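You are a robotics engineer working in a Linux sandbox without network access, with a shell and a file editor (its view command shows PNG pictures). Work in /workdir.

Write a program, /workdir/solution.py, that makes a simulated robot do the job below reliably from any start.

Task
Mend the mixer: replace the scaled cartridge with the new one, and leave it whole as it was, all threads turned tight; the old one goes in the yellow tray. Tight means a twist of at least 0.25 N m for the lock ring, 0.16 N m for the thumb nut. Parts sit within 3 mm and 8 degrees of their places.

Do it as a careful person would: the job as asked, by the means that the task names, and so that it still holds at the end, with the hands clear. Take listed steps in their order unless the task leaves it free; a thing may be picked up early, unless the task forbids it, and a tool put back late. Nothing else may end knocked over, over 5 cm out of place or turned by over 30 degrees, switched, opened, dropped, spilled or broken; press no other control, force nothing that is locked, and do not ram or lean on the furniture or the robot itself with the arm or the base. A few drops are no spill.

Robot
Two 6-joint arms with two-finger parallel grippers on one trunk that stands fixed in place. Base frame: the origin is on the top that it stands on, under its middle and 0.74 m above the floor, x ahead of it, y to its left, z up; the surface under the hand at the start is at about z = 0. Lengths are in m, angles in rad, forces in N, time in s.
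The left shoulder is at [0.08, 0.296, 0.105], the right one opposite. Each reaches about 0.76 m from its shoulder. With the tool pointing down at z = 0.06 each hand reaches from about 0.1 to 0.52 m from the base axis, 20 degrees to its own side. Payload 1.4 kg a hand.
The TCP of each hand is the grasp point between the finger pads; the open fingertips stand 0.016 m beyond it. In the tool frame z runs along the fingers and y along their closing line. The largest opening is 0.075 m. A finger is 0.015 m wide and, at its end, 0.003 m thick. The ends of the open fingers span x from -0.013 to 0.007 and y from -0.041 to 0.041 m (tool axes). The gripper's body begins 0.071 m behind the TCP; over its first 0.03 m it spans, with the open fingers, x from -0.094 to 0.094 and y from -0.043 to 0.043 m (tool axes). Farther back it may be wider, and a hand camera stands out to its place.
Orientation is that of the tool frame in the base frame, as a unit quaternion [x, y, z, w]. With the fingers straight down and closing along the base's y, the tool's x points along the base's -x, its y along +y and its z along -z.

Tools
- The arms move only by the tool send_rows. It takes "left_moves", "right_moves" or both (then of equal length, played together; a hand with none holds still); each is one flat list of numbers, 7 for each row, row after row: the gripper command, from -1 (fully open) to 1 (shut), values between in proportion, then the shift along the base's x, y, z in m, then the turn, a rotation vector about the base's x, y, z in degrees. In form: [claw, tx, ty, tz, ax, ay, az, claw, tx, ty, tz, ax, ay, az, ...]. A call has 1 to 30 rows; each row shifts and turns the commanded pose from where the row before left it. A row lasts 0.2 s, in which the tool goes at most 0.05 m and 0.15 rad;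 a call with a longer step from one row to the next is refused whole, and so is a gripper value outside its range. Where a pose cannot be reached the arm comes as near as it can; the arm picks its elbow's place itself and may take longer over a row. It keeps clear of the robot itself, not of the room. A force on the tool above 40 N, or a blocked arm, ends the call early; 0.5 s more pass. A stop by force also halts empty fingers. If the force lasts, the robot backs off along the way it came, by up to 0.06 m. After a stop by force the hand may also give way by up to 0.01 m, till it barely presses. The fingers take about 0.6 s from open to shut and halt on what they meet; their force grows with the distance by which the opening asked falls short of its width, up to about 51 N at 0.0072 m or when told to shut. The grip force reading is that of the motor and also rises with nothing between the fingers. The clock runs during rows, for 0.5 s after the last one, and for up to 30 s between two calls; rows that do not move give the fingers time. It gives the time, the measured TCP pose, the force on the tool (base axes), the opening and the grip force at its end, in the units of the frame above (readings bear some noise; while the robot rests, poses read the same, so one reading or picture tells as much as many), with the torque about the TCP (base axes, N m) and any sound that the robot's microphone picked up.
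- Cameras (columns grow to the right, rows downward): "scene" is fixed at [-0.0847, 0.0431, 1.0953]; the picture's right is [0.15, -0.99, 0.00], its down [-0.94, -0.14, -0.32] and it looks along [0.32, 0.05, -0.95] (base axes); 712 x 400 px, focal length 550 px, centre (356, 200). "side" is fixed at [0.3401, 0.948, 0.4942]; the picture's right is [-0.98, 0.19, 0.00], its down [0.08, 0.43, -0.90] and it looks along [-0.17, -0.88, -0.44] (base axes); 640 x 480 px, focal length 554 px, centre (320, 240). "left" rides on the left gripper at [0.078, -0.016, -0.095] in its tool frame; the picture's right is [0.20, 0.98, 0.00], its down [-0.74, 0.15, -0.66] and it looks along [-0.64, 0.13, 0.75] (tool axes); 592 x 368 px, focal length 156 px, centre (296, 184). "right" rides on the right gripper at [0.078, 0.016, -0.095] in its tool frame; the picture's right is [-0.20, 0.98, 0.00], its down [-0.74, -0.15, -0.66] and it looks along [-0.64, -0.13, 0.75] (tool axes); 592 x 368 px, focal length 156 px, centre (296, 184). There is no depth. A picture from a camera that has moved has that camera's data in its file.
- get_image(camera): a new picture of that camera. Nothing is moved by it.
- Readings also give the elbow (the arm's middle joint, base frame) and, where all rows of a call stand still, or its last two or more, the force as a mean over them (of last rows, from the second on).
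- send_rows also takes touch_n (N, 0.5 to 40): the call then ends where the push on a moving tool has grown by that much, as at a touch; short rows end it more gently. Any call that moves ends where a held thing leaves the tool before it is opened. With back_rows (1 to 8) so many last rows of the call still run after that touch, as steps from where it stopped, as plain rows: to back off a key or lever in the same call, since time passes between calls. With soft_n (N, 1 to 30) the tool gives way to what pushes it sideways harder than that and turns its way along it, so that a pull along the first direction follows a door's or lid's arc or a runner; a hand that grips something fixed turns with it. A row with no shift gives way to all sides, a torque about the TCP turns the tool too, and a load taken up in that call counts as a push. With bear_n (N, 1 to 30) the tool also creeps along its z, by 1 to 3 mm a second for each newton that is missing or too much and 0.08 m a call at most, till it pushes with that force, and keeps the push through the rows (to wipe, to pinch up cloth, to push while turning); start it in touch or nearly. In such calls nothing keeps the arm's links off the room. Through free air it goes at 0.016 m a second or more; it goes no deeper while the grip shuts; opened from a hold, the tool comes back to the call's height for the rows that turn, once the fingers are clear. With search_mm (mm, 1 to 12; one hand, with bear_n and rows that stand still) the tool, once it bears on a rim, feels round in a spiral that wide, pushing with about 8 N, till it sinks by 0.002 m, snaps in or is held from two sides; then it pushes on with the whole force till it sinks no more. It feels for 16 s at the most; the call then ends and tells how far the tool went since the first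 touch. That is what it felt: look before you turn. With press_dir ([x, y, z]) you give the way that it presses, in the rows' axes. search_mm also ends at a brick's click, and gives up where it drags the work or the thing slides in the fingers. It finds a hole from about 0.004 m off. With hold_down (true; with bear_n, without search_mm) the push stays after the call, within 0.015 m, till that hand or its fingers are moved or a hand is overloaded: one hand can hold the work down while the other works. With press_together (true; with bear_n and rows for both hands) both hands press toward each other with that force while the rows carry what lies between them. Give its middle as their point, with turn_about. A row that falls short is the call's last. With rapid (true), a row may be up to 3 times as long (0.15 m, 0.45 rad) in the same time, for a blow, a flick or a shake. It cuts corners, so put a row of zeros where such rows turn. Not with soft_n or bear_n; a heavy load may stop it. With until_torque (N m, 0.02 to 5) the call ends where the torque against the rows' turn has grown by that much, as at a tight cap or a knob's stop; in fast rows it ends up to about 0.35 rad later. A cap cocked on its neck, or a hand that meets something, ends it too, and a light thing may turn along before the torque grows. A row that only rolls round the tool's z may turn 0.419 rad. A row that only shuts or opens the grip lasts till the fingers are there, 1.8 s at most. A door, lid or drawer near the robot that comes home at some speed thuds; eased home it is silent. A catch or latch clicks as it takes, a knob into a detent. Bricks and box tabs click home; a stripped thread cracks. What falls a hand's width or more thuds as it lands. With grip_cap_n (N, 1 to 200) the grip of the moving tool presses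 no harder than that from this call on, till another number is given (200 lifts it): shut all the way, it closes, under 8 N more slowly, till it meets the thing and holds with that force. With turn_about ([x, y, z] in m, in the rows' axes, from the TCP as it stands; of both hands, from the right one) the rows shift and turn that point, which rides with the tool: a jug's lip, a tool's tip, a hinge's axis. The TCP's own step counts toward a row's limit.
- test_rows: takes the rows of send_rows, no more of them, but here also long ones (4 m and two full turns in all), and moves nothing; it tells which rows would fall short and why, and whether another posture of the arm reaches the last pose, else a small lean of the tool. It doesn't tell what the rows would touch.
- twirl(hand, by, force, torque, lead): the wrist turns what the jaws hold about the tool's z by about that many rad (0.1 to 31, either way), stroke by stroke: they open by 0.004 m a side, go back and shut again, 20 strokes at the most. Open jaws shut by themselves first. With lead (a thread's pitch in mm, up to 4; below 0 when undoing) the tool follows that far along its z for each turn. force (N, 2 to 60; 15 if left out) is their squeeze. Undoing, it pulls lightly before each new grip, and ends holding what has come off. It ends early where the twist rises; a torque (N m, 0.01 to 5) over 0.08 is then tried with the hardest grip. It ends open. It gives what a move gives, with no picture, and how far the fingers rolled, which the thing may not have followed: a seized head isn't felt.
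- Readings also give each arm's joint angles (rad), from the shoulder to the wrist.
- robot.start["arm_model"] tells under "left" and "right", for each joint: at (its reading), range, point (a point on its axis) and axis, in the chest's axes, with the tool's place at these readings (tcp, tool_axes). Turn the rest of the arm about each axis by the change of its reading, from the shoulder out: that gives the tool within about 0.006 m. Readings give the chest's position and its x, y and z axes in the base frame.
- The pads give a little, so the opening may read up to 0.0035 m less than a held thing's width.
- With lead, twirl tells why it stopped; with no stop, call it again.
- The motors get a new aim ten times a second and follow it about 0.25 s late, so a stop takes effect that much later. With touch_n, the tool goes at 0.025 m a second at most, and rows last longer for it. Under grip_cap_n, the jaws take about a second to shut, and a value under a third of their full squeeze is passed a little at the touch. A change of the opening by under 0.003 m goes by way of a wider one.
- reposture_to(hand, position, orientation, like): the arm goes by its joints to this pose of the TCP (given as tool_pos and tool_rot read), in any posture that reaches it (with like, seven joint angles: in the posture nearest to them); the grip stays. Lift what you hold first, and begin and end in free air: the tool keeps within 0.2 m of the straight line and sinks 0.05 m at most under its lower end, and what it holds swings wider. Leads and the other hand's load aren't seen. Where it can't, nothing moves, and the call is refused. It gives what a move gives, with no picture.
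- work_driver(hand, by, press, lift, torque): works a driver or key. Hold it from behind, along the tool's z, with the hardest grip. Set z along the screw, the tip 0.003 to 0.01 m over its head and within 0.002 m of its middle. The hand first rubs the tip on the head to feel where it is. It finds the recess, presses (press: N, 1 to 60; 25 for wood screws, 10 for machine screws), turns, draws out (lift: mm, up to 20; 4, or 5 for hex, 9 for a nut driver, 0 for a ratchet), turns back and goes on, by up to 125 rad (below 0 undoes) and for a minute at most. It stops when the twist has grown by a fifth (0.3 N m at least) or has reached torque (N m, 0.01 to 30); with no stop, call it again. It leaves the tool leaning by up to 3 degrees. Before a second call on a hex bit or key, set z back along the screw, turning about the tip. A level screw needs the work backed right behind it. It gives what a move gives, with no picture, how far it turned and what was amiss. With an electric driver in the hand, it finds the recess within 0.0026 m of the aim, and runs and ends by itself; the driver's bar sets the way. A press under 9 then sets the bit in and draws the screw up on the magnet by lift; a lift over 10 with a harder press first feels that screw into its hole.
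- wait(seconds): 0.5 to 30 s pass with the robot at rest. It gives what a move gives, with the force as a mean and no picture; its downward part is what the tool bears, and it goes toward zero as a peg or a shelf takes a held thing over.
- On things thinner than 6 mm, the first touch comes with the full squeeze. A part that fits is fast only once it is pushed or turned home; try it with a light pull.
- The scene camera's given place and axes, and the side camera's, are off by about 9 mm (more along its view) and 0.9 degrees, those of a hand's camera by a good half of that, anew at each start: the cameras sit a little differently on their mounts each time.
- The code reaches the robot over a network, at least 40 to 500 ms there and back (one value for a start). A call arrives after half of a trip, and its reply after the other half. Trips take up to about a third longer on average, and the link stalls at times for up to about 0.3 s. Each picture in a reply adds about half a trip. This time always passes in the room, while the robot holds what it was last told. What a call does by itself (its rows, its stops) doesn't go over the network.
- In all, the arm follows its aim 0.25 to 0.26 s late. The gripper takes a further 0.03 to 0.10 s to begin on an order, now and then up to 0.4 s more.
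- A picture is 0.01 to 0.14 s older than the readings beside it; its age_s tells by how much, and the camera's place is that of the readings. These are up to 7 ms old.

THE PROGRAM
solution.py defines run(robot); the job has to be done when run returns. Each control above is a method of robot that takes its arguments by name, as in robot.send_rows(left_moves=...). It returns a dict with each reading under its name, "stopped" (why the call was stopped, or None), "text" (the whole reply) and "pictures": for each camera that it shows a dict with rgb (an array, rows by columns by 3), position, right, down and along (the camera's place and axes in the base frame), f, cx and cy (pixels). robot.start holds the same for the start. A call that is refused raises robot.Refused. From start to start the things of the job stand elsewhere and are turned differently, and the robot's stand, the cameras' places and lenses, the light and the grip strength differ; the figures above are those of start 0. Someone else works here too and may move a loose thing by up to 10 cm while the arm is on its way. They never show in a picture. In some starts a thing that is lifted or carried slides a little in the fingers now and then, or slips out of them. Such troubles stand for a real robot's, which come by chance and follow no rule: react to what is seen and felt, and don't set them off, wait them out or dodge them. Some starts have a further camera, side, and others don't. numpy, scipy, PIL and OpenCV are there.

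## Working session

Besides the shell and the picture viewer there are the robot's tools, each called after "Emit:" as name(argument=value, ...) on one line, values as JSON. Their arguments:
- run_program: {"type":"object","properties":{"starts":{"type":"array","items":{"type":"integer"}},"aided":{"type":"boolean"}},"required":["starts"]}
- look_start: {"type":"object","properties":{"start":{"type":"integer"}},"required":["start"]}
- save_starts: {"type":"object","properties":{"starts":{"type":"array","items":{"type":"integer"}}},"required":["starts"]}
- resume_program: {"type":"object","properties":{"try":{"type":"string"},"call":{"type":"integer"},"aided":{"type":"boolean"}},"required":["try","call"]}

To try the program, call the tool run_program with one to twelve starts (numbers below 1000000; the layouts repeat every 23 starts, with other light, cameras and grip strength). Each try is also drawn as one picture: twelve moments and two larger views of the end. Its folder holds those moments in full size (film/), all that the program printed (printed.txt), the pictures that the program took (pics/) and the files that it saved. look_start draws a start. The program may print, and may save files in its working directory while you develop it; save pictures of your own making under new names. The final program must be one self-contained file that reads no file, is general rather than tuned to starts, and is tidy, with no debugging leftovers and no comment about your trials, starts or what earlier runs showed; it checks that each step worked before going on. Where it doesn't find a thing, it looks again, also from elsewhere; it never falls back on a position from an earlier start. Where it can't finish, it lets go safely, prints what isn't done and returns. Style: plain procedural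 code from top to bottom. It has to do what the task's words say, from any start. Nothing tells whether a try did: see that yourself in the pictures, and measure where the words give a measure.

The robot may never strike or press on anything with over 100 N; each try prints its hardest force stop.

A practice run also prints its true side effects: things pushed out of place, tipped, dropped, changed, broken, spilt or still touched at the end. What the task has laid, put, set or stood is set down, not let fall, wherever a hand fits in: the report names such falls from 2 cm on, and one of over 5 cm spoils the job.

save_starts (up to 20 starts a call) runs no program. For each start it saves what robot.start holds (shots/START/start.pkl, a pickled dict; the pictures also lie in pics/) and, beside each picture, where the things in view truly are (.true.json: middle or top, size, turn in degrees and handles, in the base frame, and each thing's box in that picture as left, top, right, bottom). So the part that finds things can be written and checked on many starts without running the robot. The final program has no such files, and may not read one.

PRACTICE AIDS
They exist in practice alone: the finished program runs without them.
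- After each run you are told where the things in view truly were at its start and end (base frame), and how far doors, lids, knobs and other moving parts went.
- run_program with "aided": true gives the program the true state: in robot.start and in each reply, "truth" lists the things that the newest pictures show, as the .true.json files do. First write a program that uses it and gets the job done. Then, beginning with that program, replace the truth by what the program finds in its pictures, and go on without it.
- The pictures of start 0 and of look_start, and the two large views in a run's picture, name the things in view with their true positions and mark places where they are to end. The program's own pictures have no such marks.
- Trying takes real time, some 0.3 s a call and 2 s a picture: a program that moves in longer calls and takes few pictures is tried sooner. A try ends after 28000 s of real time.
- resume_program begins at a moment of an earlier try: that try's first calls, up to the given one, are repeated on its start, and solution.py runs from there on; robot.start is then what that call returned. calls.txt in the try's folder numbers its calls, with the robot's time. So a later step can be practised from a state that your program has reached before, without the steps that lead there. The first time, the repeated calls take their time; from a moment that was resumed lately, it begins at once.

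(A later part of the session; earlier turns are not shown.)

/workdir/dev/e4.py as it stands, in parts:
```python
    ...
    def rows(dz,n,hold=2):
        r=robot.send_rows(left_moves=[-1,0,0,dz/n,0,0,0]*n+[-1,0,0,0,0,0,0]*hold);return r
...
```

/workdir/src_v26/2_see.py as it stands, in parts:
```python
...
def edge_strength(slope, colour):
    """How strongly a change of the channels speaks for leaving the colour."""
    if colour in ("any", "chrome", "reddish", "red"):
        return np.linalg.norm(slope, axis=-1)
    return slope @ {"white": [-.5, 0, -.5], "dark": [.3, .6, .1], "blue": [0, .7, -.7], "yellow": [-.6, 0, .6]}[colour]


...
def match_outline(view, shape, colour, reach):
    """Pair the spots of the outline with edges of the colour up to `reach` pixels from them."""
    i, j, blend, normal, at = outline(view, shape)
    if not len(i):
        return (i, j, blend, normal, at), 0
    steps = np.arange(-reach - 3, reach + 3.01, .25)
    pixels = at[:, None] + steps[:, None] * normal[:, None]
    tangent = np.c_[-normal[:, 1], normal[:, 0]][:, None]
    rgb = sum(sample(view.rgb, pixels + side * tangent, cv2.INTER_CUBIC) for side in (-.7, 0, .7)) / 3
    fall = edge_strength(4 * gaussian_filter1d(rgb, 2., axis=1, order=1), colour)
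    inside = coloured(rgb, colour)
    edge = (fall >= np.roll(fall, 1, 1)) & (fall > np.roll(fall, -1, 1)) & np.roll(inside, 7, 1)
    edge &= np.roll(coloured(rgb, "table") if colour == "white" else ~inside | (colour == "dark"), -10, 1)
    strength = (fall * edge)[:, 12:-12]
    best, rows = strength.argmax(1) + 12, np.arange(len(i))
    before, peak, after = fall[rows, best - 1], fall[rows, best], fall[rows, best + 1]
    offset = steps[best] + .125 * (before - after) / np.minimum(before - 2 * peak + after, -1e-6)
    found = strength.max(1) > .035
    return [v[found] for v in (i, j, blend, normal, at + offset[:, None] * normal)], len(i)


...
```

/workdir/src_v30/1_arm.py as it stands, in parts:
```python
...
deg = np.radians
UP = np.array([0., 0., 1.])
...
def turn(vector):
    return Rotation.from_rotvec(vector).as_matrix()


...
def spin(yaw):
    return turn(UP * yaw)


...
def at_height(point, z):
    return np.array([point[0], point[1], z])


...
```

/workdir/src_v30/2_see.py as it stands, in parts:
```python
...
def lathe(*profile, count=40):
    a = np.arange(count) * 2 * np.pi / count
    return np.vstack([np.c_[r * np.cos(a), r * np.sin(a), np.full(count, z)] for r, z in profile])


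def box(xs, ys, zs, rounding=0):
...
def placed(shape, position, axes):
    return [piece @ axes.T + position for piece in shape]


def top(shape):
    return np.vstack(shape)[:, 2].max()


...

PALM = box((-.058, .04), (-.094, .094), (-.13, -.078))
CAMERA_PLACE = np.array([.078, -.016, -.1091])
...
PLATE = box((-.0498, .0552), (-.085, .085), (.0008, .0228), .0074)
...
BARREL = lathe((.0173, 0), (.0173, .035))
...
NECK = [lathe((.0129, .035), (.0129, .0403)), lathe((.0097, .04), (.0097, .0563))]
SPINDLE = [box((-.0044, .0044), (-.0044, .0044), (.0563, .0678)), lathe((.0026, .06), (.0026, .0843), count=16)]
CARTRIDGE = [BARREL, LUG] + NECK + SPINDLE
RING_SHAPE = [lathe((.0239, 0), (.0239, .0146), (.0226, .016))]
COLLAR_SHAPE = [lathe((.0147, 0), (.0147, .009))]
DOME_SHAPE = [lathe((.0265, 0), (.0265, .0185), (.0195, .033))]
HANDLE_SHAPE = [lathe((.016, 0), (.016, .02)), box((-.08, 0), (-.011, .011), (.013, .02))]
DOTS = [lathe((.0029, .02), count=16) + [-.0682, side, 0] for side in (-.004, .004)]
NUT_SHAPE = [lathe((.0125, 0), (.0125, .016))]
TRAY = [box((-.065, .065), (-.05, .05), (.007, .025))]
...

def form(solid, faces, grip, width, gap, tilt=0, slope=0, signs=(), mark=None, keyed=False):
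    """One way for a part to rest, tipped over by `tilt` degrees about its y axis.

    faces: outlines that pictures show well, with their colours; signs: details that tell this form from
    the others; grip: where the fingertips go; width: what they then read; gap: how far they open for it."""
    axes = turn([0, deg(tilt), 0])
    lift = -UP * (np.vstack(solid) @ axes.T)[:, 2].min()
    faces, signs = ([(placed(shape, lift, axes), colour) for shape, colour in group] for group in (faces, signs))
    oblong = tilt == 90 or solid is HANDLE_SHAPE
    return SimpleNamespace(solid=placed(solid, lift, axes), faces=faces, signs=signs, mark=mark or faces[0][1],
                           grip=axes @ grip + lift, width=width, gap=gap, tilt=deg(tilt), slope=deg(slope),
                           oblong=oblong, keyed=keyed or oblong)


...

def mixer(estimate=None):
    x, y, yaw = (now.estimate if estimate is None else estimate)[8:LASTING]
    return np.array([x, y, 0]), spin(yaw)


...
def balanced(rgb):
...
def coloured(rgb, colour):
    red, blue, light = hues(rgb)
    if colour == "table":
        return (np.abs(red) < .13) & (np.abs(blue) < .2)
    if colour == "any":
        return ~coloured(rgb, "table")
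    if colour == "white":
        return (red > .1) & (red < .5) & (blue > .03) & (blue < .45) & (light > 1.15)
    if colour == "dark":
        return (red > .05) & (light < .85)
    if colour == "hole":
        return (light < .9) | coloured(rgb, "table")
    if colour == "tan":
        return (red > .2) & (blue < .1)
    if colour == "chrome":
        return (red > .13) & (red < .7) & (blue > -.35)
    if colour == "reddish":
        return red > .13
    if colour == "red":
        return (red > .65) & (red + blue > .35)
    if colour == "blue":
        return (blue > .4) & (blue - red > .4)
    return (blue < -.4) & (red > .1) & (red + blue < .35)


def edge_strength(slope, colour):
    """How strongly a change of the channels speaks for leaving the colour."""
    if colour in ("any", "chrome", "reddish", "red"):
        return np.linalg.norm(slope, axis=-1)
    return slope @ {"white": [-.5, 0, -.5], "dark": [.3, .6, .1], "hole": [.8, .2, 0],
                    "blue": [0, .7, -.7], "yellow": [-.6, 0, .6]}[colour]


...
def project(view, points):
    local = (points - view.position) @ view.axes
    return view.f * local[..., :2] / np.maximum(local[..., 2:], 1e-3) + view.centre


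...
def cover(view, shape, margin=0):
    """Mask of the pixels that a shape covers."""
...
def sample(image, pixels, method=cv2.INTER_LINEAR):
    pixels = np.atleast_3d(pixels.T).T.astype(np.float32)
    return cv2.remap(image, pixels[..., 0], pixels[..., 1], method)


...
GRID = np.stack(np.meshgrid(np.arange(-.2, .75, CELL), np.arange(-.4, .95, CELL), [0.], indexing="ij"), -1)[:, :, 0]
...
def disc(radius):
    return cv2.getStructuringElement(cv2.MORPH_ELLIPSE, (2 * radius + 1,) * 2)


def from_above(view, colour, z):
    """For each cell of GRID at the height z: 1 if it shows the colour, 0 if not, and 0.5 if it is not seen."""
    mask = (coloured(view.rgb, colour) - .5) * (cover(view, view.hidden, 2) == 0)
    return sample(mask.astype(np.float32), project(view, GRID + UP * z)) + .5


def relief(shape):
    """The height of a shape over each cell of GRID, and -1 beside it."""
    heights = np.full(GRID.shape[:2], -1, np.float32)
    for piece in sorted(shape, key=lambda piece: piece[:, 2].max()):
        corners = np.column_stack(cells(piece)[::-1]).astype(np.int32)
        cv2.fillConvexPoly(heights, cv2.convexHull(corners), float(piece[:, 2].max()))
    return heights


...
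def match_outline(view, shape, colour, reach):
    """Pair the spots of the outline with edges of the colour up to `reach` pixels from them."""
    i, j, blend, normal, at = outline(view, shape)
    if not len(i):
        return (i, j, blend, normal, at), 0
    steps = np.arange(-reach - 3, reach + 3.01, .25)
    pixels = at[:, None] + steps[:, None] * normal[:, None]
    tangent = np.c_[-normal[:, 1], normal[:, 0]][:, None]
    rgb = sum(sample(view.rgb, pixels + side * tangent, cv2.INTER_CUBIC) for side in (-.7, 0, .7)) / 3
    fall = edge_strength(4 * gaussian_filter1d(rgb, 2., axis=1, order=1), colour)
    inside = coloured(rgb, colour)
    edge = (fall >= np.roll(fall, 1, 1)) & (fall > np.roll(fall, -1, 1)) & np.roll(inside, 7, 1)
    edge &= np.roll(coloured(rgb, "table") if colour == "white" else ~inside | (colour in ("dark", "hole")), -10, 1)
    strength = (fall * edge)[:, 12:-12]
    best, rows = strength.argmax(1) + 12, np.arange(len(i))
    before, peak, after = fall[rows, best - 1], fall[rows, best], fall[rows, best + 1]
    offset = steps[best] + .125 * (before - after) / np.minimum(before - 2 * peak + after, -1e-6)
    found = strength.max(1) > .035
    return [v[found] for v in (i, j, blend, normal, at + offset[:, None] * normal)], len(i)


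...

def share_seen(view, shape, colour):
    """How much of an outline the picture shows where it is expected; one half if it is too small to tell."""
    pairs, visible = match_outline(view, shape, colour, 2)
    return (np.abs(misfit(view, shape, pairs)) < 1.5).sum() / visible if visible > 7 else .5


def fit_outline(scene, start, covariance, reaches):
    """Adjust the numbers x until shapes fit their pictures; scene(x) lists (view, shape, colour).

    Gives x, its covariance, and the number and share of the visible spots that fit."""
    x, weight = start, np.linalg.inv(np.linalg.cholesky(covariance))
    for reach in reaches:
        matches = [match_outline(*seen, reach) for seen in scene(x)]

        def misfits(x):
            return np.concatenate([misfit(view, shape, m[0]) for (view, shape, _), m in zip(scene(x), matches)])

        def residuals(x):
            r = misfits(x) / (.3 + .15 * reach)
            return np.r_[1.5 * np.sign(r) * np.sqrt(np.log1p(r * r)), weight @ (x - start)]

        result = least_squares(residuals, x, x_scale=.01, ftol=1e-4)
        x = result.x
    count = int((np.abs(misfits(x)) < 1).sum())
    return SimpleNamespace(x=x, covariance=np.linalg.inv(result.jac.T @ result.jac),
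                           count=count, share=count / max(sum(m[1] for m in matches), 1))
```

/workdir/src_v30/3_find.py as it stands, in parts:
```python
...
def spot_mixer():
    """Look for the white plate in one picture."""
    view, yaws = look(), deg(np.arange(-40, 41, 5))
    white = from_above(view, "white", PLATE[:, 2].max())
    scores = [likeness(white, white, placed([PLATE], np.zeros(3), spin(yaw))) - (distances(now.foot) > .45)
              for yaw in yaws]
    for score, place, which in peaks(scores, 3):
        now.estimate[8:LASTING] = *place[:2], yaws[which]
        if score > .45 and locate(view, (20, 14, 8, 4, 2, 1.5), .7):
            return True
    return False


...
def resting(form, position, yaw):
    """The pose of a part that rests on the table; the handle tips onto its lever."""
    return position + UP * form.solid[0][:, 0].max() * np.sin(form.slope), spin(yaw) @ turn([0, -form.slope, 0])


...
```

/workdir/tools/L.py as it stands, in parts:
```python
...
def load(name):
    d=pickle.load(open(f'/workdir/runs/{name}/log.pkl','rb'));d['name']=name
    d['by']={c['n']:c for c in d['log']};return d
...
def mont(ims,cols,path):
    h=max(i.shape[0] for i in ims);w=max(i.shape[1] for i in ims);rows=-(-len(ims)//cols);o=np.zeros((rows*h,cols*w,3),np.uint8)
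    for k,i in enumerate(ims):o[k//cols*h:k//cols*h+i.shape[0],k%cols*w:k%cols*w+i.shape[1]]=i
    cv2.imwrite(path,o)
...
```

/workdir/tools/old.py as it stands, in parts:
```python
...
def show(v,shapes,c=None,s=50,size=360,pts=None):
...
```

```bash
cd /workdir && cat tools/m2.py && cat tools/poses27.py && python3 - <<'EOF'
import pickle,collections
S=pickle.load(open('v/sets.pkl','rb'))
print(len(S),sorted(collections.Counter((s['part'],round(s['truth']['tilt']/30)*30) for s in S).items()))
print(S[-1].keys(),S[-1]['far'][0].keys())
EOF
ls runs | tr '\n' ' '
```

```text
exec(open('/workdir/tools/M.py').read())
ims=[]
for key in sys.argv[1:]:
    run,n=key.split(':');r,st=run.split('/')
    s=[s for s in SETS if s['run']==f'{r}_start{st}' and s['close'][0]['n']==int(n)][0]
    V=[view_of(d) for d in s['close']];c=near_of(s,V);row=[]
    for v,d in zip(V,s['close']):
        g=np.arange(-55,56)*.001;patch=c+np.stack(np.meshgrid(g,g,[0.],indexing='ij'),-1)[:,:,0]
        row.append(cv2.resize(sample(cv2.imdecode(np.frombuffer(d['png'],np.uint8),1)[...,::-1].copy(),project(v,patch)),(120,120)))
    row+=[row[0]*0]*(3-len(row))
    for f in ALL[s['part']]:
        sh=[];r=match(f,V,c,show=sh);cv2.putText(sh[0],'%d %.2f'%(f.tilt,r[0]),(2,12),0,.45,(0,255,0),1);row+=sh+[row[0]*0]*(3-len(sh))
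    ims+=row+[row[0]*0]*(15-len(row))
mont(ims,15,'/workdir/v/a.png')
# list of (run, [4 picture numbers], part name, truth) for the pose shots in run 027
import re
def poses27(starts=(0,1,3,8,12,13)):
    NM={"old cartridge": "scaled cartridge", "handle": "mixer handle"}
    for s in starts:
        name=f'027_start{s}';L=load(name);ps=pics(L)
        for l in open(f'/workdir/runs/{name}/trace.txt'):
            m=re.match(r'\s*(\d+)\s+POSE ([a-z ]+) \[',l)
            if m:
                n=int(m[1]);g=[p for p in ps if p<=n][-4:];k=NM.get(m[2],m[2])
                yield L,g,[p for p in PARTS if p.name==m[2]][0],truth(L,n)[k]
383 [(('cover dome', 0), 32), (('cover dome', 90), 36), (('cover dome', 120), 3), (('cover dome', 180), 27), (('handle', 0), 34), (('handle', 90), 1), (('handle', 180), 15), (('limit collar', 0), 32), (('limit collar', 90), 5), (('limit collar', 180), 5), (('lock ring', 0), 40), (('lock ring', 90), 2), (('lock ring', 180), 13), (('new cartridge', 0), 51), (('new cartridge', 90), 2), (('old cartridge', 0), 18), (('old cartridge', 90), 26), (('thumb nut', 0), 29), (('thumb nut', 90), 6), (('thumb nut', 180), 6)]
dict_keys(['run', 'part', 'truth', 'truth0', 'far', 'close', 'm']) dict_keys(['n', 'png', 'f', 'centre', 'position', 'axes', 'hidden', 'state', 'width'])
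003_start1 004_start1 005_start20 006_start20 007_start20 008_start20 009_start20 010_start20 011_start20 012_start20 013_start1 013_start10 013_start19 013_start20 014_start20 015_start20 016_start20 017_start20 018_start20 019_start20 020_start20 021_start20 022_start20 023_start20 024_start0 024_start17 024_start2 024_start20 024_start21 024_start6 025_start0 025_start1 025_start10 025_start11 025_start12 025_start13 025_start3 025_start4 025_start5 025_start7 025_start8 025_start9 026_start0 027_start0 027_start1 027_start12 027_start13 027_start3 027_start8 028_start11 028_start12 028_start2 028_start20 028_start4 028_start9 029_start0 029_start1 029_start14 029_start3 029_start6 029_start8 030_start10 030_start13 030_start15 030_start16 030_start17 030_start18 030_start19 030_start21 030_start22 030_start5 030_start7 031_start101 031_start1010 031_start1111 031_start1212 031_start202 031_start303 031_start404 031_start505 031_start606 031_start707 031_start808 031_start909 032_start101 033_start0 033_start20 
```

```bash
cd /workdir && python3 - <<'EOF'
import re
s=open('src/2_see.py').read()
a=s.index('def form(solid');b=s.index('def mixer(estimate')
s=s[:a]+'''def form(solid, grip, width, gap, tilt=0, faces=(), sign=None, slope=0, keyed=False):
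    """One way for a part to rest, tipped over by `tilt` degrees about its y axis.

    grip: where the fingertips go; width: what they then read; gap: how far they open for it; faces: outlines
    that pictures show well, with their colours; sign: a spot that tells this form from a like one."""
    axes = turn([0, deg(tilt), 0])
    lift = -UP * (np.vstack(solid) @ axes.T)[:, 2].min()
    oblong = tilt % 180 > 0 or solid is HANDLE_SHAPE
    return SimpleNamespace(solid=placed(solid, lift, axes), grip=axes @ grip + lift - PAD * bool(tilt), width=width,
                           gap=gap, tilt=deg(tilt), faces=faces, sign=sign, slope=deg(slope), oblong=oblong,
                           keyed=keyed or oblong)


def describe(name, seat, entry, forms, colour, mark=None, hollow=False, thread=None):
    """seat: the part's height in the mixer; entry: the height at which it must be well centred;
    colour: what all of it passes for; mark: the colour to look out for."""
    return SimpleNamespace(name=name, seat=seat, entry=entry, forms=forms, colour=colour, mark=mark or colour,
                           hollow=hollow, thread=thread)


OLD, NEW = (describe(name, .070, .110, [
    form(CARTRIDGE, (0, 0, .046), .0187, .04, faces=[(CARTRIDGE, "any"), (SPINDLE, "yellow")], keyed=True),
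    form([BARREL] + NECK + SPINDLE, (0, 0, .022), .035, .06, 90)], "any", mark)
    for name, mark in (("old cartridge", "tan"), ("new cartridge", "blue")))
RING = describe("lock ring", .093, .119, [form(RING_SHAPE, (0, 0, .006), .047, .07, faces=[(RING_SHAPE, "yellow")])] + [
    form(RING_SHAPE, (0, 0, .008), .047, .07, tilt) for tilt in (90, 180)], "yellow", hollow=True,
    thread=SimpleNamespace(angle=deg(1080), length=.005, swing=deg(80), clutch=22, snug=.14, tight=.42))
COLLAR = describe("limit collar", .112, .131, [
    form(COLLAR_SHAPE, (0, 0, .003), .0285, .05, faces=[(COLLAR_SHAPE, "reddish")]),
    form(COLLAR_SHAPE, (0, 0, .0045), .0285, .05, 90)], "reddish", "red")
DOME = describe("cover dome", .092, .116, [
    form(DOME_SHAPE, (0, 0, .006), .0525, .075, faces=[([lathe((.0193, .033))], "chrome")])] + [
    form(DOME_SHAPE, (0, 0, .013), .0525, .075, tilt) for tilt in (90, 116, 180)], "chrome", hollow=True)
HANDLE = describe("handle", .126, .162, [
    form(HANDLE_SHAPE, (-.028, 0, .009), .0215, .045, slope=11, sign=(DOTS[0].mean(0), [0, -1.3, 1]),
         faces=[([lathe((.0162, .0197)), box((-.0787, 0), (-.0104, .0104), (.017, .019))], "chrome"),
                (DOTS[:1], "blue"), (DOTS[1:], "red")]),
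    form(HANDLE_SHAPE, (-.032, 0, .015), .0215, .045, 180)], "chrome")
NUT = describe("thumb nut", .146, .162, [
    form(NUT_SHAPE, (0, 0, .006), .024, .045, faces=[([lathe((.0122, .0137), (.0107, .016))], "chrome")]),
    form(NUT_SHAPE, (0, 0, .008), .024, .045, 90),
    form(NUT_SHAPE, (0, 0, .008), .024, .045, 180, sign=(UP * .016, [-.5, 0, 0]))], "chrome",
    thread=SimpleNamespace(angle=deg(1400), length=.004, swing=deg(55), clutch=28, snug=.1, tight=.3))
PARTS = [OLD, NEW, RING, COLLAR, DOME, HANDLE, NUT]


'''+s[b:]
s=s.replace('NUT_SHAPE = [lathe((.0125, 0), (.0125, .016))]','NUT_SHAPE = [lathe((.0122, 0), (.0122, .0137), (.0107, .016))]')
s=s.replace('PALM = box((-.058, .04), (-.094, .094), (-.13, -.078))','PAD = np.array([0, 0, .004])         # the fingertips, from the middle of a grip\nPALM = box((-.058, .04), (-.094, .094), (-.13, -.078))')
s=s.replace('''    if colour == "hole":
        return (light < .9) | coloured(rgb, "table")
''','')
s=s.replace('''"dark": [.3, .6, .1], "hole": [.8, .2, 0],
                    "blue": [0, .7, -.7], "yellow": [-.6, 0, .6]}[colour]''','''"dark": [.3, .6, .1], "blue": [0, .7, -.7],
                    "yellow": [-.6, 0, .6]}[colour]''')
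s=s.replace('(colour in ("dark", "hole"))','(colour == "dark")')
a=s.index('def share_seen');b=s.index('def fit_outline')
s=s[:a]+s[b:]
a=s.index('def from_above');b=s.index('def relief')
s=s[:a]+'''def colour_map(view, colour, points):
    """For each of the points: 1 if the picture shows the colour there, 0 if not, and 0.5 if it is not seen."""
    mask = (coloured(view.rgb, colour) - .5) * (cover(view, view.hidden, 2) == 0)
    return sample(mask.astype(np.float32), project(view, points)) + .5


'''+s[b:]
open('src/2_see.py','w').write(s)
f=open('src/3_find.py').read()
f=f.replace('from_above(view, "white", PLATE[:, 2].max())','colour_map(view, "white", GRID + UP * top([PLATE]))')
open('src/3_find.py','w').write(f)
EOF
cat > tools/M.py <<'EOF'
exec(open('/workdir/tools/L.py').read())
from scipy.spatial import ConvexHull
import time,collections
SETS=pickle.load(open('/workdir/v/sets.pkl','rb'));BY={p.name:p for p in PARTS}
def view_of(d):
    rgb=balanced(cv2.imdecode(np.frombuffer(d['png'],np.uint8),1))
    return SimpleNamespace(rgb=rgb,f=d['f'],centre=d['centre'],position=d['position'],axes=d['axes'],hidden=d['hidden'])
def near_of(s):
    e=s['close'][-1]['state'][0]['estimate'];c=np.array(s['truth']['centre'])
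    return (c-s['m'])@spin(e[10]).T+[e[8],e[9],0] if s['m'] is not None else c
HOR=-.15;FINE=.001;MARGIN=12;CLOSE=5
def shadow(shape, eye, half):
    mask = np.zeros((2 * half + 1,) * 2, np.float32)
    for piece in filter(len, shape):
        spots = (eye + (piece - eye) * eye[2] / (eye[2] - piece[:, 2:]))[:, 1::-1] / FINE + half
        cv2.fillConvexPoly(mask, cv2.convexHull(np.int32(spots * 8)), 1, shift=3)
    return mask
def bright(part, piece, eye, up):
    if part.colour not in MIRRORS: return piece
    hull, sight = ConvexHull(piece), -eye / np.linalg.norm(eye)
    normals = hull.equations[:, :3]; facing = normals @ sight
    lit = (sight[2] - 2 * facing * normals[:, 2] > HOR) | (normals @ up < -.99) & part.hollow
    return piece[np.unique(hull.simplices[lit & (facing < 0)])]
MIRRORS=('chrome','yellow')
def compare(part, form, views, near, reach=30, show=None):
    solid = placed(form.solid, *resting(form, np.zeros(3), 0))
    middle = (np.vstack(solid).min(0) + np.vstack(solid).max(0)) / 2
    half = int(1.3 * np.linalg.norm(np.vstack(solid) - middle, axis=1).max() / FINE) + MARGIN
    point, steps = at_height(near, middle[2]), np.arange(-half - reach, half + reach + 1) * FINE
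    patch = point + np.stack(np.meshgrid(steps, steps, [0.], indexing="ij"), -1)[:, :, 0]
    yaws = deg(np.arange(0, 360, 10)) if form.oblong else [0]
    results = np.zeros((len(views), len(yaws), 3));keep={}
    for k, view in enumerate(views):
        own = cv2.morphologyEx(colour_map(view, part.colour, patch), cv2.MORPH_CLOSE, disc(CLOSE))
        other = np.maximum(own, colour_map(view, "any", patch) * FOREIGN) ** 2
        eye = view.position - point
        for j, yaw in enumerate(yaws):
            shape = placed(solid, -spin(yaw) @ middle, spin(yaw))
            shown = shadow([bright(part, piece, eye, spin(yaw) @ turn([0, form.tilt, 0])[:, 2]) for piece in shape], eye, half)
            around = cv2.dilate(shadow(shape, eye, half), disc(MARGIN))
            dice = 2 * cv2.matchTemplate(own, shown, cv2.TM_CCORR) / (shown.sum() + cv2.matchTemplate(other, around, cv2.TM_CCORR))
            c = np.unravel_index(dice.argmax(), dice.shape)
            results[k, j] = dice.max(), *(np.array(c) - reach) * FINE
            keep[k,j]=(own[c[0]:c[0]+2*half+1,c[1]:c[1]+2*half+1],other[c[0]:c[0]+2*half+1,c[1]:c[1]+2*half+1],shown)
    j = results[..., 0].mean(0).argmax()
    if show is not None:
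        for i in range(len(views)):
            O,A,T=keep[i,j];show.append(cv2.resize(np.uint8(np.dstack([A*255,O*255,T*255])),(120,120),interpolation=cv2.INTER_AREA))
    feet = at_height(point, 0) + np.c_[results[:, j, 1:], np.zeros(len(views))] - spin(yaws[j]) @ at_height(middle, 0)
    sg=[]
    if form.sign:
        for view, foot in zip(views, feet):
            p, r = resting(form, foot, yaws[j])
            inner, outer = (sample(view.rgb, project(view, (lathe(*[(x, 0) for x in radii], count=12) + form.sign[0]) @ r.T + p)) @ form.sign[1] for radii in ((.001,.002, .003)+((.005,.007) if form.oblong else ()), (.006,.007)))
            sg.append(inner.max() - np.median(outer))
    return SimpleNamespace(score=results[:, j, 0].mean(), foot=feet.mean(0), yaw=yaws[j], mid=point+[*results[:,j,1:].mean(0),0], sg=np.round(sg,2))
FOREIGN=1
EOF
cat > tools/m1.py <<'EOF'
exec(open('/workdir/tools/M.py').read())
for a in sys.argv[2:]:exec(a)
for name in sys.argv[1].split(','):
  seen=collections.Counter();rows=collections.defaultdict(list)
  for s in SETS:
    if name not in s['part'] or s['truth']['centre'][2]>.05:continue
    key=(s['run'],tuple(s['truth']['centre']));seen[key]+=1
    if seen[key]>1:continue
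    V=[view_of(d) for d in s['close']];c=near_of(s);P=BY[s['part']]
    if min(np.linalg.norm(v.position-c) for v in V)>.25:continue
    if s['truth']['tilt']<15 and len(rows[s['truth']['tilt']//5*5])>11:continue
    t0=time.time();R=[compare(P,f,V,c) for f in P.forms];best=int(np.argmax([r.score for r in R]));tl=np.degrees(P.forms[best].tilt)
    rows[s['truth']['tilt']//5*5].append('%s %4d %s %s d%s yaw %4.0f (%s) %s %s'%(s['run'][:3]+'/'+s['run'][9:].ljust(2),s['close'][0]['n'],len(V),np.round([r.score for r in R],2),((R[best].mid-c)[:2]*1000).round(),np.degrees(R[best].yaw),s['truth']['yaw'],[r.sg for r in R if len(r.sg)] or '','' if abs(tl-s['truth']['tilt'])<15 else 'WRONG %d'%tl))
  for k in sorted(rows):
    print(name,k,len(rows[k]));print('\n'.join(rows[k]).replace('array',''))
print(time.time()-t0)
EOF
(python3 tools/m1.py nut,ring > /tmp/a.txt 2>&1 & python3 tools/m1.py handle,collar > /tmp/b.txt 2>&1; wait); cat /tmp/a.txt /tmp/b.txt
```

```text
nut 0 12
027/0   188 2 [0.96 0.9  0.96] d[5. 1.] yaw    0 (30.0) [([0.06, 0.01])] WRONG 180
027/1   195 2 [0.96 0.9  0.96] d[1. 0.] yaw    0 (24.0) [([0.1 , 0.01])] 
027/3   195 2 [0.95 0.89 0.97] d[ 3. -1.] yaw    0 (33.0) [([0.03, 0.01])] WRONG 180
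027/8   192 2 [0.96 0.91 0.95] d[3. 5.] yaw    0 (13.0) [([0.12, 0.15])] 
027/12  193 2 [0.97 0.91 0.97] d[ 0. -0.] yaw    0 (28.0) [([0.08, 0.  ])] WRONG 180
027/13  195 2 [0.96 0.91 0.97] d[7. 3.] yaw    0 (29.0) [([0.1, 0. ])] WRONG 180
028/11  588 3 [0.94 0.91 0.94] d[ 4. -1.] yaw    0 (30.0) [([0.07, 0.07, 0.01])] WRONG 180
028/12  943 3 [0.97 0.93 0.96] d[-1. -4.] yaw    0 (34.0) [([ 0.04, -0.  ,  0.01])] 
028/2   622 3 [0.8  0.79 0.8 ] d[0. 1.] yaw    0 (12.0) [([ 0.06, -0.  , -0.  ])] 
028/20  603 3 [0.97 0.93 0.96] d[1. 1.] yaw    0 (30.0) [([0.05, 0.05, 0.01])] 
028/4   637 3 [0.97 0.92 0.96] d[-1. -2.] yaw    0 (14.0) [([0.04, 0.07, 0.  ])] 
028/9   575 3 [0.97 0.93 0.96] d[-5. -6.] yaw    0 (25.0) [([0.04, 0.02, 0.01])] 
nut 85 6
027/0   219 2 [0.87 0.91 0.84] d[5. 2.] yaw  150 (51.0) [([0.25, 0.41])] 
027/1   225 2 [0.88 0.91 0.85] d[3. 0.] yaw  160 (52.0) [([0.21, 0.08])] 
027/3   225 2 [0.88 0.91 0.86] d[ 4. -0.] yaw  150 (52.0) [([0.26, 0.1 ])] 
027/8   223 2 [0.88 0.91 0.85] d[5. 5.] yaw  330 (54.0) [([0.3 , 0.29])] 
027/12  223 2 [0.85 0.92 0.81] d[0. 2.] yaw  330 (52.0) [([0.29, 0.26])] 
027/13  226 2 [0.86 0.93 0.83] d[6. 8.] yaw  140 (52.0) [([0.42, 0.32])] 
nut 180 6
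027/0   250 2 [0.94 0.87 0.97] d[4. 3.] yaw    0 (99.0) [([0.64, 1.31])] 
027/1   255 2 [0.92 0.86 0.95] d[2. 0.] yaw    0 (101.0) [([0.6 , 0.86])] 
027/3   255 2 [0.93 0.87 0.96] d[ 4. -1.] yaw    0 (100.0) [([0.54, 1.02])] 
027/8   254 2 [0.96 0.9  0.97] d[3. 6.] yaw    0 (104.0) [([0.62, 1.52])] 
027/12  253 2 [0.94 0.88 0.98] d[0. 2.] yaw    0 (98.0) [([0.6, 1. ])] 
027/13  256 2 [0.95 0.89 0.98] d[5. 5.] yaw    0 (97.0) [([0.49, 0.89])] 
ring 0 12
027/0   864 2 [0.74 0.68 0.75] d[1. 1.] yaw    0 (-68.0)  WRONG 180
027/1   870 2 [0.62 0.6  0.63] d[5. 2.] yaw    0 (-36.0)  WRONG 180
027/1   901 2 [0.48 0.51 0.49] d[  2. -21.] yaw  260 (-36.0)  WRONG 90
027/1   931 2 [0.51 0.5  0.51] d[3. 2.] yaw    0 (-33.0)  WRONG 180
027/3   883 2 [0.74 0.64 0.74] d[ 1. -3.] yaw    0 (-55.0)  WRONG 180
027/8   887 2 [0.74 0.64 0.74] d[4. 3.] yaw    0 (-44.0)  WRONG 180
027/8   951 2 [0.6  0.63 0.62] d[14. 27.] yaw   30 (-49.0)  WRONG 90
027/12  882 2 [0.76 0.65 0.76] d[-1. -1.] yaw    0 (-88.0)  WRONG 180
027/13  872 2 [0.7  0.66 0.71] d[7. 3.] yaw    0 (-69.0)  WRONG 180
028/11  331 3 [0.74 0.74 0.76] d[2. 2.] yaw    0 (-58.0)  WRONG 180
028/12  709 3 [0.7  0.61 0.7 ] d[ 1. -4.] yaw    0 (-84.0)  WRONG 180
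028/2   335 3 [0.69 0.63 0.7 ] d[1. 2.] yaw    0 (-65.0)  WRONG 180
ring 90 1
029/3   668 3 [0.72 0.8  0.73] d[ 4. -6.] yaw  350 (82.0)  
ring 180 8
027/0   895 2 [0.74 0.68 0.75] d[2. 1.] yaw    0 (156.0)  
027/3   913 2 [0.68 0.56 0.67] d[ 3. -3.] yaw    0 (136.0)  WRONG 0
027/3   944 2 [0.67 0.57 0.67] d[ 3. -3.] yaw    0 (134.0)  WRONG 0
027/12  912 2 [0.7  0.62 0.7 ] d[ 1. -2.] yaw    0 (135.0)  WRONG 0
027/13  902 2 [0.73 0.68 0.74] d[7. 4.] yaw    0 (156.0)  
029/3   563 3 [0.68 0.59 0.68] d[ 4. -4.] yaw    0 (20.0)  WRONG 0
029/3   622 3 [0.67 0.57 0.67] d[ 6. -6.] yaw    0 (16.0)  WRONG 0
029/3   634 3 [0.66 0.59 0.67] d[13. -9.] yaw    0 (5.0)  
1.615541696548462
handle 10 12
027/0   338 2 [0.94 0.94] d[3. 7.] yaw  190 (102.0) [([0.52, 0.73])] 
027/0   397 2 [0.76 0.76] d[14.  8.] yaw    0 (102.0) [([0.  , 0.05])] 
027/1   347 2 [0.97 0.94] d[4. 6.] yaw  190 (98.0) [([0.47, 0.66])] 
027/3   352 2 [0.93 0.93] d[4. 0.] yaw  190 (103.0) [([0.37, 0.62])] 
027/8   352 2 [0.94 0.93] d[3. 7.] yaw  190 (98.0) [([0.51, 0.7 ])] 
027/12  349 2 [0.93 0.92] d[0. 1.] yaw  160 (67.0) [([0.41, 0.78])] 
027/12  408 2 [0.83 0.83] d[ 4. -3.] yaw  160 (66.0) [([0.94, 0.29])] 
027/13  354 2 [0.95 0.93] d[ 8. 14.] yaw  190 (98.0) [([0.51, 0.68])] 
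028/11  519 3 [0.92 0.87] d[5. 4.] yaw  100 (8.0) [([0.6 , 0.81, 0.62])] 
028/12  901 3 [0.92 0.91] d[ 0. -2.] yaw   50 (-43.0) [([0.87, 0.85, 0.61])] 
028/2   552 3 [0.89 0.88] d[-1.  0.] yaw  100 (8.0) [([0.55, 0.91, 0.71])] 
028/20  560 3 [0.94 0.89] d[1. 3.] yaw  100 (9.0) [([0.75, 0.84, 0.62])] 
handle 175 1
027/8   411 2 [0.73 0.72] d[8. 3.] yaw   20 (100.0) [([0.21, 0.14])] WRONG 0
handle 180 6
029/8   155 3 [0.92 0.95] d[ 2. -1.] yaw  220 (130.0) [([0.13, 0.05, 0.09])] 
029/8   199 3 [0.9  0.92] d[5. 1.] yaw  150 (64.0) [([0.03, 0.05, 0.05])] 
029/8   232 3 [0.9  0.92] d[3. 0.] yaw  330 (-124.0) [([0.07, 0.02, 0.04])] 
029/8   277 3 [0.89 0.91] d[4. 1.] yaw  330 (-124.0) [([0.05, 0.04, 0.03])] 
029/8   323 3 [0.9  0.92] d[4. 1.] yaw  330 (-124.0) [([0.05, 0.02, 0.02])] 
029/8   368 3 [0.9  0.92] d[4. 0.] yaw  330 (-124.0) [([0.07, 0.03, 0.04])] 
collar 0 12
027/0   659 2 [0.82 0.72] d[3. 4.] yaw    0 (8.0)  
027/1   732 2 [0.88 0.82] d[6. 7.] yaw    0 (-2.0)  
027/3   683 2 [0.89 0.82] d[4. 0.] yaw    0 (14.0)  
027/8   682 2 [0.87 0.77] d[3. 5.] yaw    0 (-26.0)  
027/12  675 2 [0.89 0.8 ] d[1. 0.] yaw    0 (-18.0)  
027/13  678 2 [0.79 0.7 ] d[ 5. 13.] yaw    0 (31.0)  
028/11  431 3 [0.9  0.86] d[4. 3.] yaw    0 (-14.0)  
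028/12  812 3 [0.96 0.86] d[ 0. -2.] yaw    0 (10.0)  
028/2   438 3 [0.96 0.85] d[-1.  2.] yaw    0 (-5.0)  
028/20  472 3 [0.93 0.86] d[0. 2.] yaw    0 (17.0)  
028/4   506 3 [0.96 0.86] d[-1. -2.] yaw    0 (-9.0)  
028/9   432 3 [0.94 0.87] d[-4. -2.] yaw    0 (-17.0)  
collar 90 5
027/0   691 2 [0.88 0.91] d[3. 4.] yaw  160 (67.0)  
027/3   714 2 [0.89 0.93] d[4. 0.] yaw  160 (-111.0)  
027/8   713 2 [0.88 0.95] d[3. 4.] yaw  140 (43.0)  
027/12  706 2 [0.88 0.95] d[0. 1.] yaw  140 (43.0)  
027/13  710 2 [0.87 0.88] d[ 6. 14.] yaw   10 (90.0)  
collar 180 5
027/0   722 2 [0.82 0.72] d[4. 4.] yaw    0 (126.0)  WRONG 0
027/3   744 2 [0.89 0.82] d[4. 1.] yaw    0 (165.0)  WRONG 0
027/8   743 2 [0.86 0.75] d[3. 4.] yaw    0 (78.0)  WRONG 0
027/12  737 2 [0.9  0.81] d[2. 1.] yaw    0 (127.0)  WRONG 0
027/13  741 2 [0.8  0.71] d[ 5. 13.] yaw    0 (154.0)  WRONG 0
1.3849668502807617
```

```bash
cd /workdir && cat > tools/m2.py <<'EOF'
exec(open('/workdir/tools/M.py').read())
ims=[]
for key in sys.argv[1:]:
    if '=' in key:exec(key);continue
    run,n=key.split(':');r,st=run.split('/')
    s=[s for s in SETS if s['run']==f'{r}_start{st}' and s['close'][0]['n']==int(n)][0]
    V=[view_of(d) for d in s['close']];c=near_of(s);row=[];P=BY[s['part']]
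    for v,d in zip(V,s['close']):
        g=np.arange(-55,56)*.001;patch=c+np.stack(np.meshgrid(g,g,[0.],indexing='ij'),-1)[:,:,0]
        row.append(cv2.resize(sample(cv2.imdecode(np.frombuffer(d['png'],np.uint8),1)[...,::-1].copy(),project(v,patch)),(120,120)))
    cv2.putText(row[0],'%s'%s['truth']['tilt'],(2,12),0,.45,(0,0,255),1)
    row+=[row[0]*0]*(3-len(row))
    for f in P.forms:
        sh=[];r=compare(P,f,V,c,show=sh);cv2.putText(sh[0],'%.0f %.2f'%(np.degrees(f.tilt),r.score),(2,12),0,.45,(0,255,0),1);row+=sh+[row[0]*0]*(3-len(sh))
    ims+=row+[row[0]*0]*(15-len(row))
mont(ims,15,'/workdir/v/a.png')
EOF
python3 tools/m2.py 027/0:864 028/11:331 028/12:709 028/2:335 029/3:668 027/3:913 029/3:563 029/3:622 027/1:901
```

```text
(no output)
```

View /workdir/v/a.png

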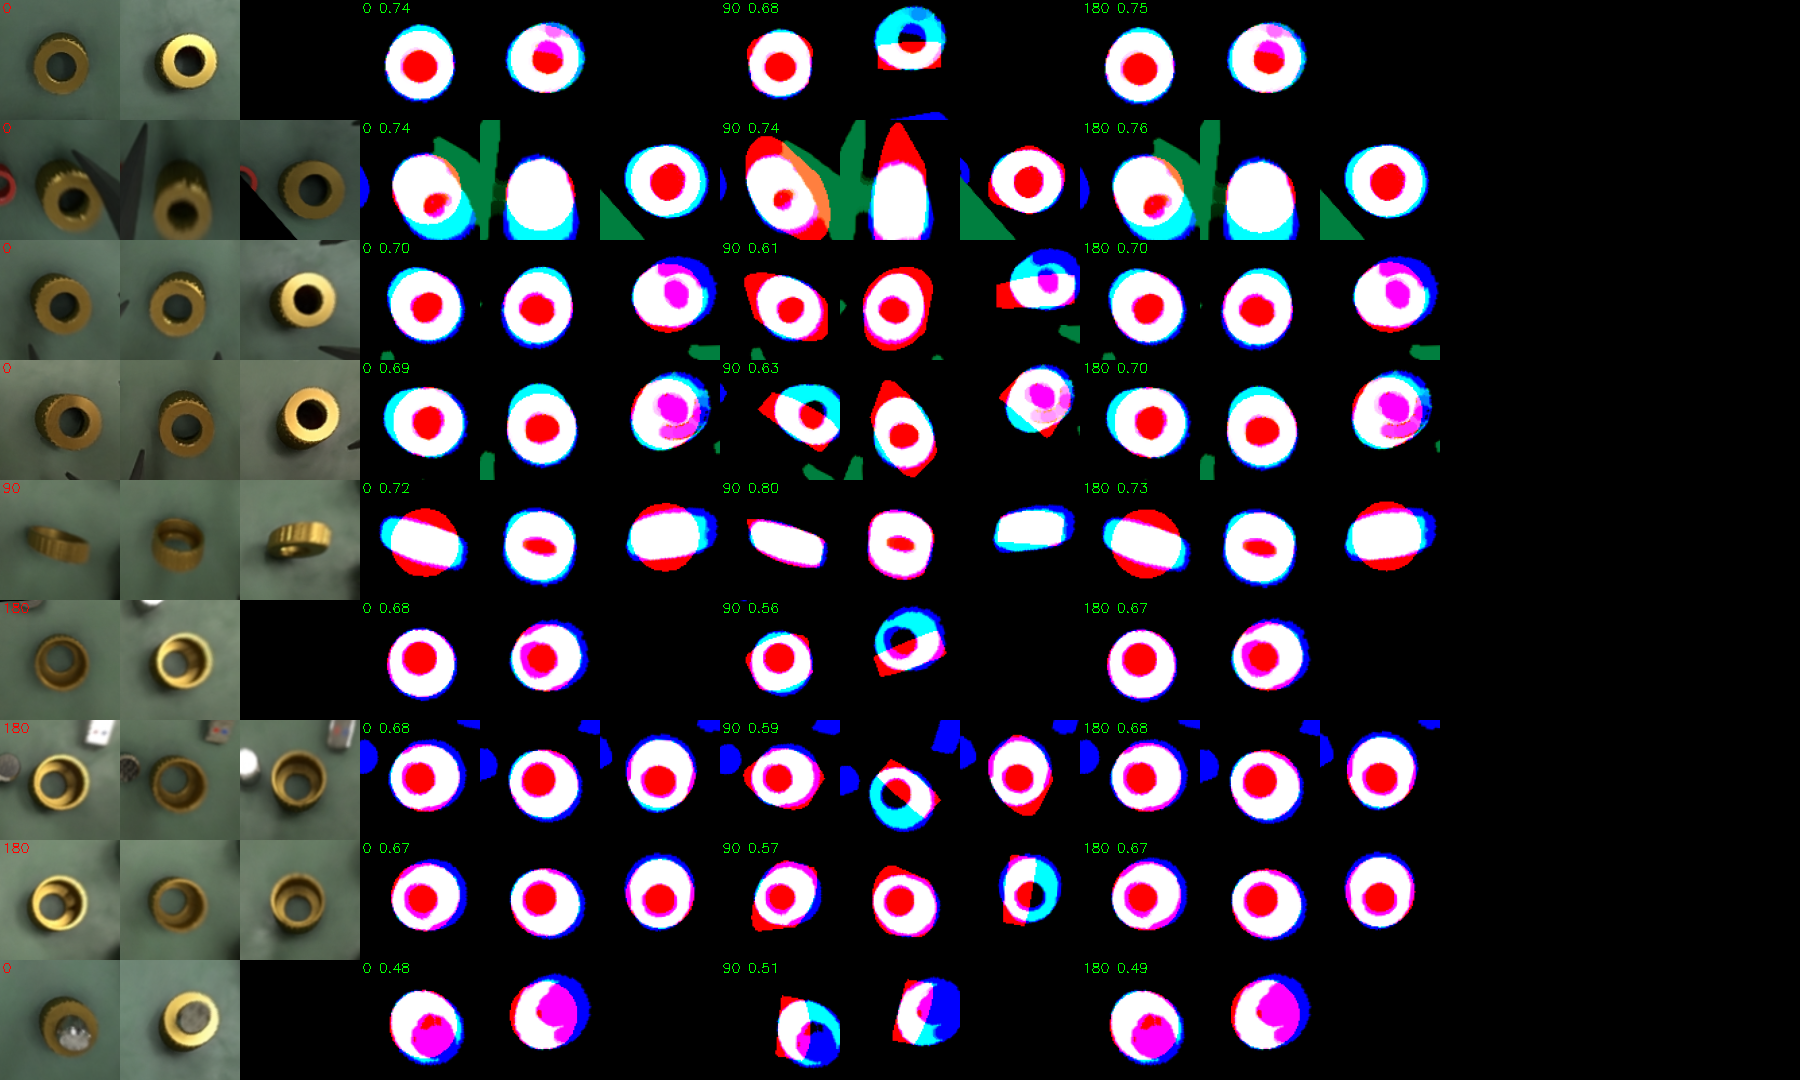

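```bash
cd /workdir && python3 - <<'EOF'
s=open('tools/M.py').read()
s=s.replace("""            around = cv2""","""            if part.name in HOLES:
                ax=turn([0,form.tilt,0]);up0=part.forms[0].solid
                lift=-UP*(np.vstack(up0)@ax.T)[:,2].min()
                shown*=1-shadow(placed(placed([lathe(HOLES[part.name])],lift,ax),-spin(yaw)@middle,spin(yaw)),eye,half)
            around = cv2""")
s=s.replace("MIRRORS=('chrome','yellow')","MIRRORS=('chrome',);HOLES={'lock ring':(.0125,.015)}")
open('tools/M.py','w').write(s)
EOF
cat > tools/m4.py <<'EOF'
exec(open('/workdir/tools/M.py').read())
BAD={('027_start1',901),('027_start1',931),('027_start8',951),('027_start0',397),('027_start8',411),('027_start12',408)}
name=sys.argv[1];D=[];seen=collections.Counter();cnt=collections.Counter()
for s in SETS:
    if name not in s['part'] or s['truth']['centre'][2]>.05 or (s['run'],s['close'][0]['n']) in BAD:continue
    key=(s['run'],tuple(s['truth']['centre']));seen[key]+=1;P=BY[s['part']]
    T=[abs(np.degrees(f.tilt)-s['truth']['tilt']) for f in P.forms];k=int(np.argmin(T))
    if seen[key]>1 or T[k]>14 or cnt[k]>13:continue
    V=[view_of(d) for d in s['close']];c=near_of(s)
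    if min(np.linalg.norm(v.position-c) for v in V)>.25:continue
    cnt[k]+=1;D.append((s,V,c,k,P))
for variant in sys.argv[2:]:
    exec(variant);R=collections.defaultdict(list)
    for s,V,c,k,P in D:
        r=[compare(P,f,V,c).score for f in P.forms];R[k].append((r[k],r[k]-max(r[:k]+r[k+1:]),s['run'][:3]+'/'+s['run'][9:]+':%d'%s['close'][0]['n']))
    print(name,variant)
    for k in sorted(R):print('  %3.0f n=%d score min %.2f med %.2f margin %s worst %s'%(np.degrees(P.forms[k].tilt),len(R[k]),min(r[0] for r in R[k]),np.median([r[0] for r in R[k]]),np.round(sorted(r[1] for r in R[k])[:5],2),min(R[k],key=lambda r:r[1])[2]),flush=True)
EOF
(python3 tools/m4.py ring "FOREIGN=0;CLOSE=3" "FOREIGN=1" "RING.colour='tan'" "FOREIGN=0" "CLOSE=5" "RING.colour='any'" > /tmp/a.txt 2>&1 & python3 tools/m4.py dome "FOREIGN=1" "FOREIGN=0" "CLOSE=11" "CLOSE=3;HOLES['cover dome']=(.0105,.033)" > /tmp/b.txt 2>&1; wait); cat /tmp/a.txt /tmp/b.txt
```

```text
ring FOREIGN=0;CLOSE=3
    0 n=14 score min 0.82 med 0.88 margin [0.04 0.05 0.05 0.06 0.07] worst 028/11:331
   90 n=1 score min 0.82 med 0.82 margin [0.12] worst 029/3:668
  180 n=8 score min 0.80 med 0.86 margin [0.07 0.07 0.07 0.08 0.09] worst 027/3:913
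ring FOREIGN=1
    0 n=14 score min 0.65 med 0.77 margin [0.03 0.04 0.04 0.05 0.05] worst 027/3:883
   90 n=1 score min 0.73 med 0.73 margin [0.11] worst 029/3:668
  180 n=8 score min 0.67 med 0.72 margin [0.06 0.06 0.07 0.08 0.08] worst 027/3:913
ring RING.colour='tan'
    0 n=14 score min 0.76 med 0.82 margin [0.01 0.02 0.02 0.03 0.03] worst 027/8:887
   90 n=1 score min 0.81 med 0.81 margin [0.13] worst 029/3:668
  180 n=8 score min 0.74 med 0.85 margin [0.08 0.08 0.09 0.09 0.1 ] worst 027/3:913
ring FOREIGN=0
    0 n=14 score min 0.85 med 0.90 margin [0.01 0.02 0.02 0.03 0.04] worst 027/8:887
   90 n=1 score min 0.86 med 0.86 margin [0.14] worst 029/3:668
  180 n=8 score min 0.82 med 0.91 margin [0.08 0.09 0.09 0.1  0.1 ] worst 027/3:913
ring CLOSE=5
    0 n=14 score min 0.87 med 0.89 margin [0.01 0.02 0.02 0.03 0.04] worst 027/8:887
   90 n=1 score min 0.84 med 0.84 margin [0.13] worst 029/3:668
  180 n=8 score min 0.82 med 0.92 margin [0.08 0.09 0.09 0.1  0.1 ] worst 027/3:913
ring RING.colour='any'
    0 n=14 score min 0.82 med 0.89 margin [-0.02  0.    0.    0.    0.  ] worst 028/11:331
   90 n=1 score min 0.89 med 0.89 margin [0.18] worst 029/3:668
  180 n=8 score min 0.89 med 0.95 margin [0.08 0.08 0.08 0.09 0.09] worst 027/3:913
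dome FOREIGN=1
    0 n=14 score min 0.78 med 0.84 margin [-0.    0.03  0.04  0.04  0.06] worst 027/13:515
   90 n=10 score min 0.91 med 0.93 margin [0.02 0.02 0.02 0.03 0.03] worst 029/14:883
  116 n=1 score min 0.92 med 0.92 margin [0.04] worst 029/6:443
  180 n=14 score min 0.79 med 0.84 margin [0.03 0.04 0.04 0.05 0.05] worst 027/13:546
dome FOREIGN=0
    0 n=14 score min 0.79 med 0.85 margin [0.   0.03 0.04 0.04 0.06] worst 027/13:515
   90 n=10 score min 0.91 med 0.93 margin [0.02 0.02 0.02 0.03 0.03] worst 029/14:883
  116 n=1 score min 0.92 med 0.92 margin [0.04] worst 029/6:443
  180 n=14 score min 0.79 med 0.84 margin [0.03 0.04 0.05 0.05 0.05] worst 027/13:546
dome CLOSE=11
    0 n=14 score min 0.86 med 0.92 margin [-0.03  0.03  0.04  0.04  0.04] worst 027/13:515
   90 n=10 score min 0.93 med 0.94 margin [0.02 0.02 0.02 0.02 0.03] worst 029/14:883
  116 n=1 score min 0.94 med 0.94 margin [0.03] worst 029/6:443
  180 n=14 score min 0.82 med 0.97 margin [0.03 0.05 0.05 0.05 0.06] worst 027/13:546
dome CLOSE=3;HOLES['cover dome']=(.0105,.033)
    0 n=14 score min 0.83 med 0.88 margin [0.06 0.07 0.07 0.07 0.08] worst 027/13:515
   90 n=10 score min 0.88 med 0.89 margin [0.01 0.01 0.01 0.02 0.02] worst 029/14:883
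  116 n=1 score min 0.91 med 0.91 margin [0.07] worst 029/6:443
  180 n=14 score min 0.79 med 0.83 margin [0.05 0.05 0.07 0.07 0.09] worst 029/14:784
```

```bash
cd /workdir && ( (python3 tools/m4.py collar "FOREIGN=0;CLOSE=3" "HOLES['limit collar']=(.007,.0045)" "COLLAR.colour='red'" "COLLAR.colour='reddish';del HOLES['limit collar'];CLOSE=5"; python3 tools/m4.py nut "FOREIGN=0;CLOSE=3" "HOR=-.3" "HOR=0") > /tmp/a.txt 2>&1 & (python3 tools/m4.py cartridge "FOREIGN=0;CLOSE=3" ; python3 tools/m4.py handle "FOREIGN=0;CLOSE=3") > /tmp/b.txt 2>&1; wait); cat /tmp/a.txt /tmp/b.txt
```

```text
collar FOREIGN=0;CLOSE=3
    0 n=14 score min 0.79 med 0.87 margin [0.03 0.06 0.06 0.08 0.08] worst 028/11:431
   90 n=5 score min 0.88 med 0.93 margin [0.02 0.04 0.05 0.07 0.07] worst 027/13:710
collar HOLES['limit collar']=(.007,.0045)
    0 n=14 score min 0.85 med 0.89 margin [0.04 0.08 0.08 0.08 0.1 ] worst 028/11:431
   90 n=5 score min 0.81 med 0.86 margin [0.07 0.09 0.1  0.13 0.13] worst 027/13:710
collar COLLAR.colour='red'
    0 n=14 score min 0.76 med 0.88 margin [0.08 0.14 0.14 0.14 0.15] worst 027/1:732
   90 n=5 score min 0.83 med 0.87 margin [0.16 0.18 0.18 0.18 0.18] worst 027/13:710
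collar COLLAR.colour='reddish';del HOLES['limit collar'];CLOSE=5
    0 n=14 score min 0.79 med 0.90 margin [0.03 0.04 0.06 0.06 0.07] worst 028/11:431
   90 n=5 score min 0.88 med 0.93 margin [0.02 0.04 0.05 0.07 0.07] worst 027/13:710
nut FOREIGN=0;CLOSE=3
    0 n=14 score min 0.80 med 0.97 margin [-0.02 -0.   -0.   -0.    0.  ] worst 027/3:195
   90 n=6 score min 0.90 med 0.91 margin [0.03 0.04 0.04 0.05 0.07] worst 027/8:223
  180 n=6 score min 0.95 med 0.97 margin [0.01 0.03 0.03 0.03 0.03] worst 027/8:254
nut HOR=-.3
    0 n=14 score min 0.80 med 0.97 margin [-0.01  0.    0.    0.    0.  ] worst 027/3:195
   90 n=6 score min 0.90 med 0.91 margin [0.04 0.04 0.05 0.05 0.06] worst 027/1:225
  180 n=6 score min 0.95 med 0.97 margin [0.01 0.01 0.02 0.02 0.02] worst 027/8:254
nut HOR=0
    0 n=14 score min 0.79 med 0.95 margin [-0.04 -0.02 -0.02 -0.02 -0.01] worst 027/3:195
   90 n=6 score min 0.90 med 0.91 margin [0.02 0.03 0.03 0.03 0.05] worst 027/8:223
  180 n=6 score min 0.95 med 0.97 margin [0.04 0.04 0.05 0.05 0.05] worst 027/8:254
cartridge FOREIGN=0;CLOSE=3
    0 n=14 score min 0.88 med 0.95 margin [0.1  0.13 0.14 0.14 0.14] worst 028/11:282
   90 n=14 score min 0.93 med 0.94 margin [0.19 0.2  0.21 0.21 0.22] worst 029/6:617
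handle FOREIGN=0;CLOSE=3
    0 n=14 score min 0.90 med 0.93 margin [0.   0.   0.01 0.01 0.01] worst 027/3:352
  180 n=6 score min 0.90 med 0.91 margin [0.02 0.02 0.02 0.02 0.02] worst 029/8:199
```

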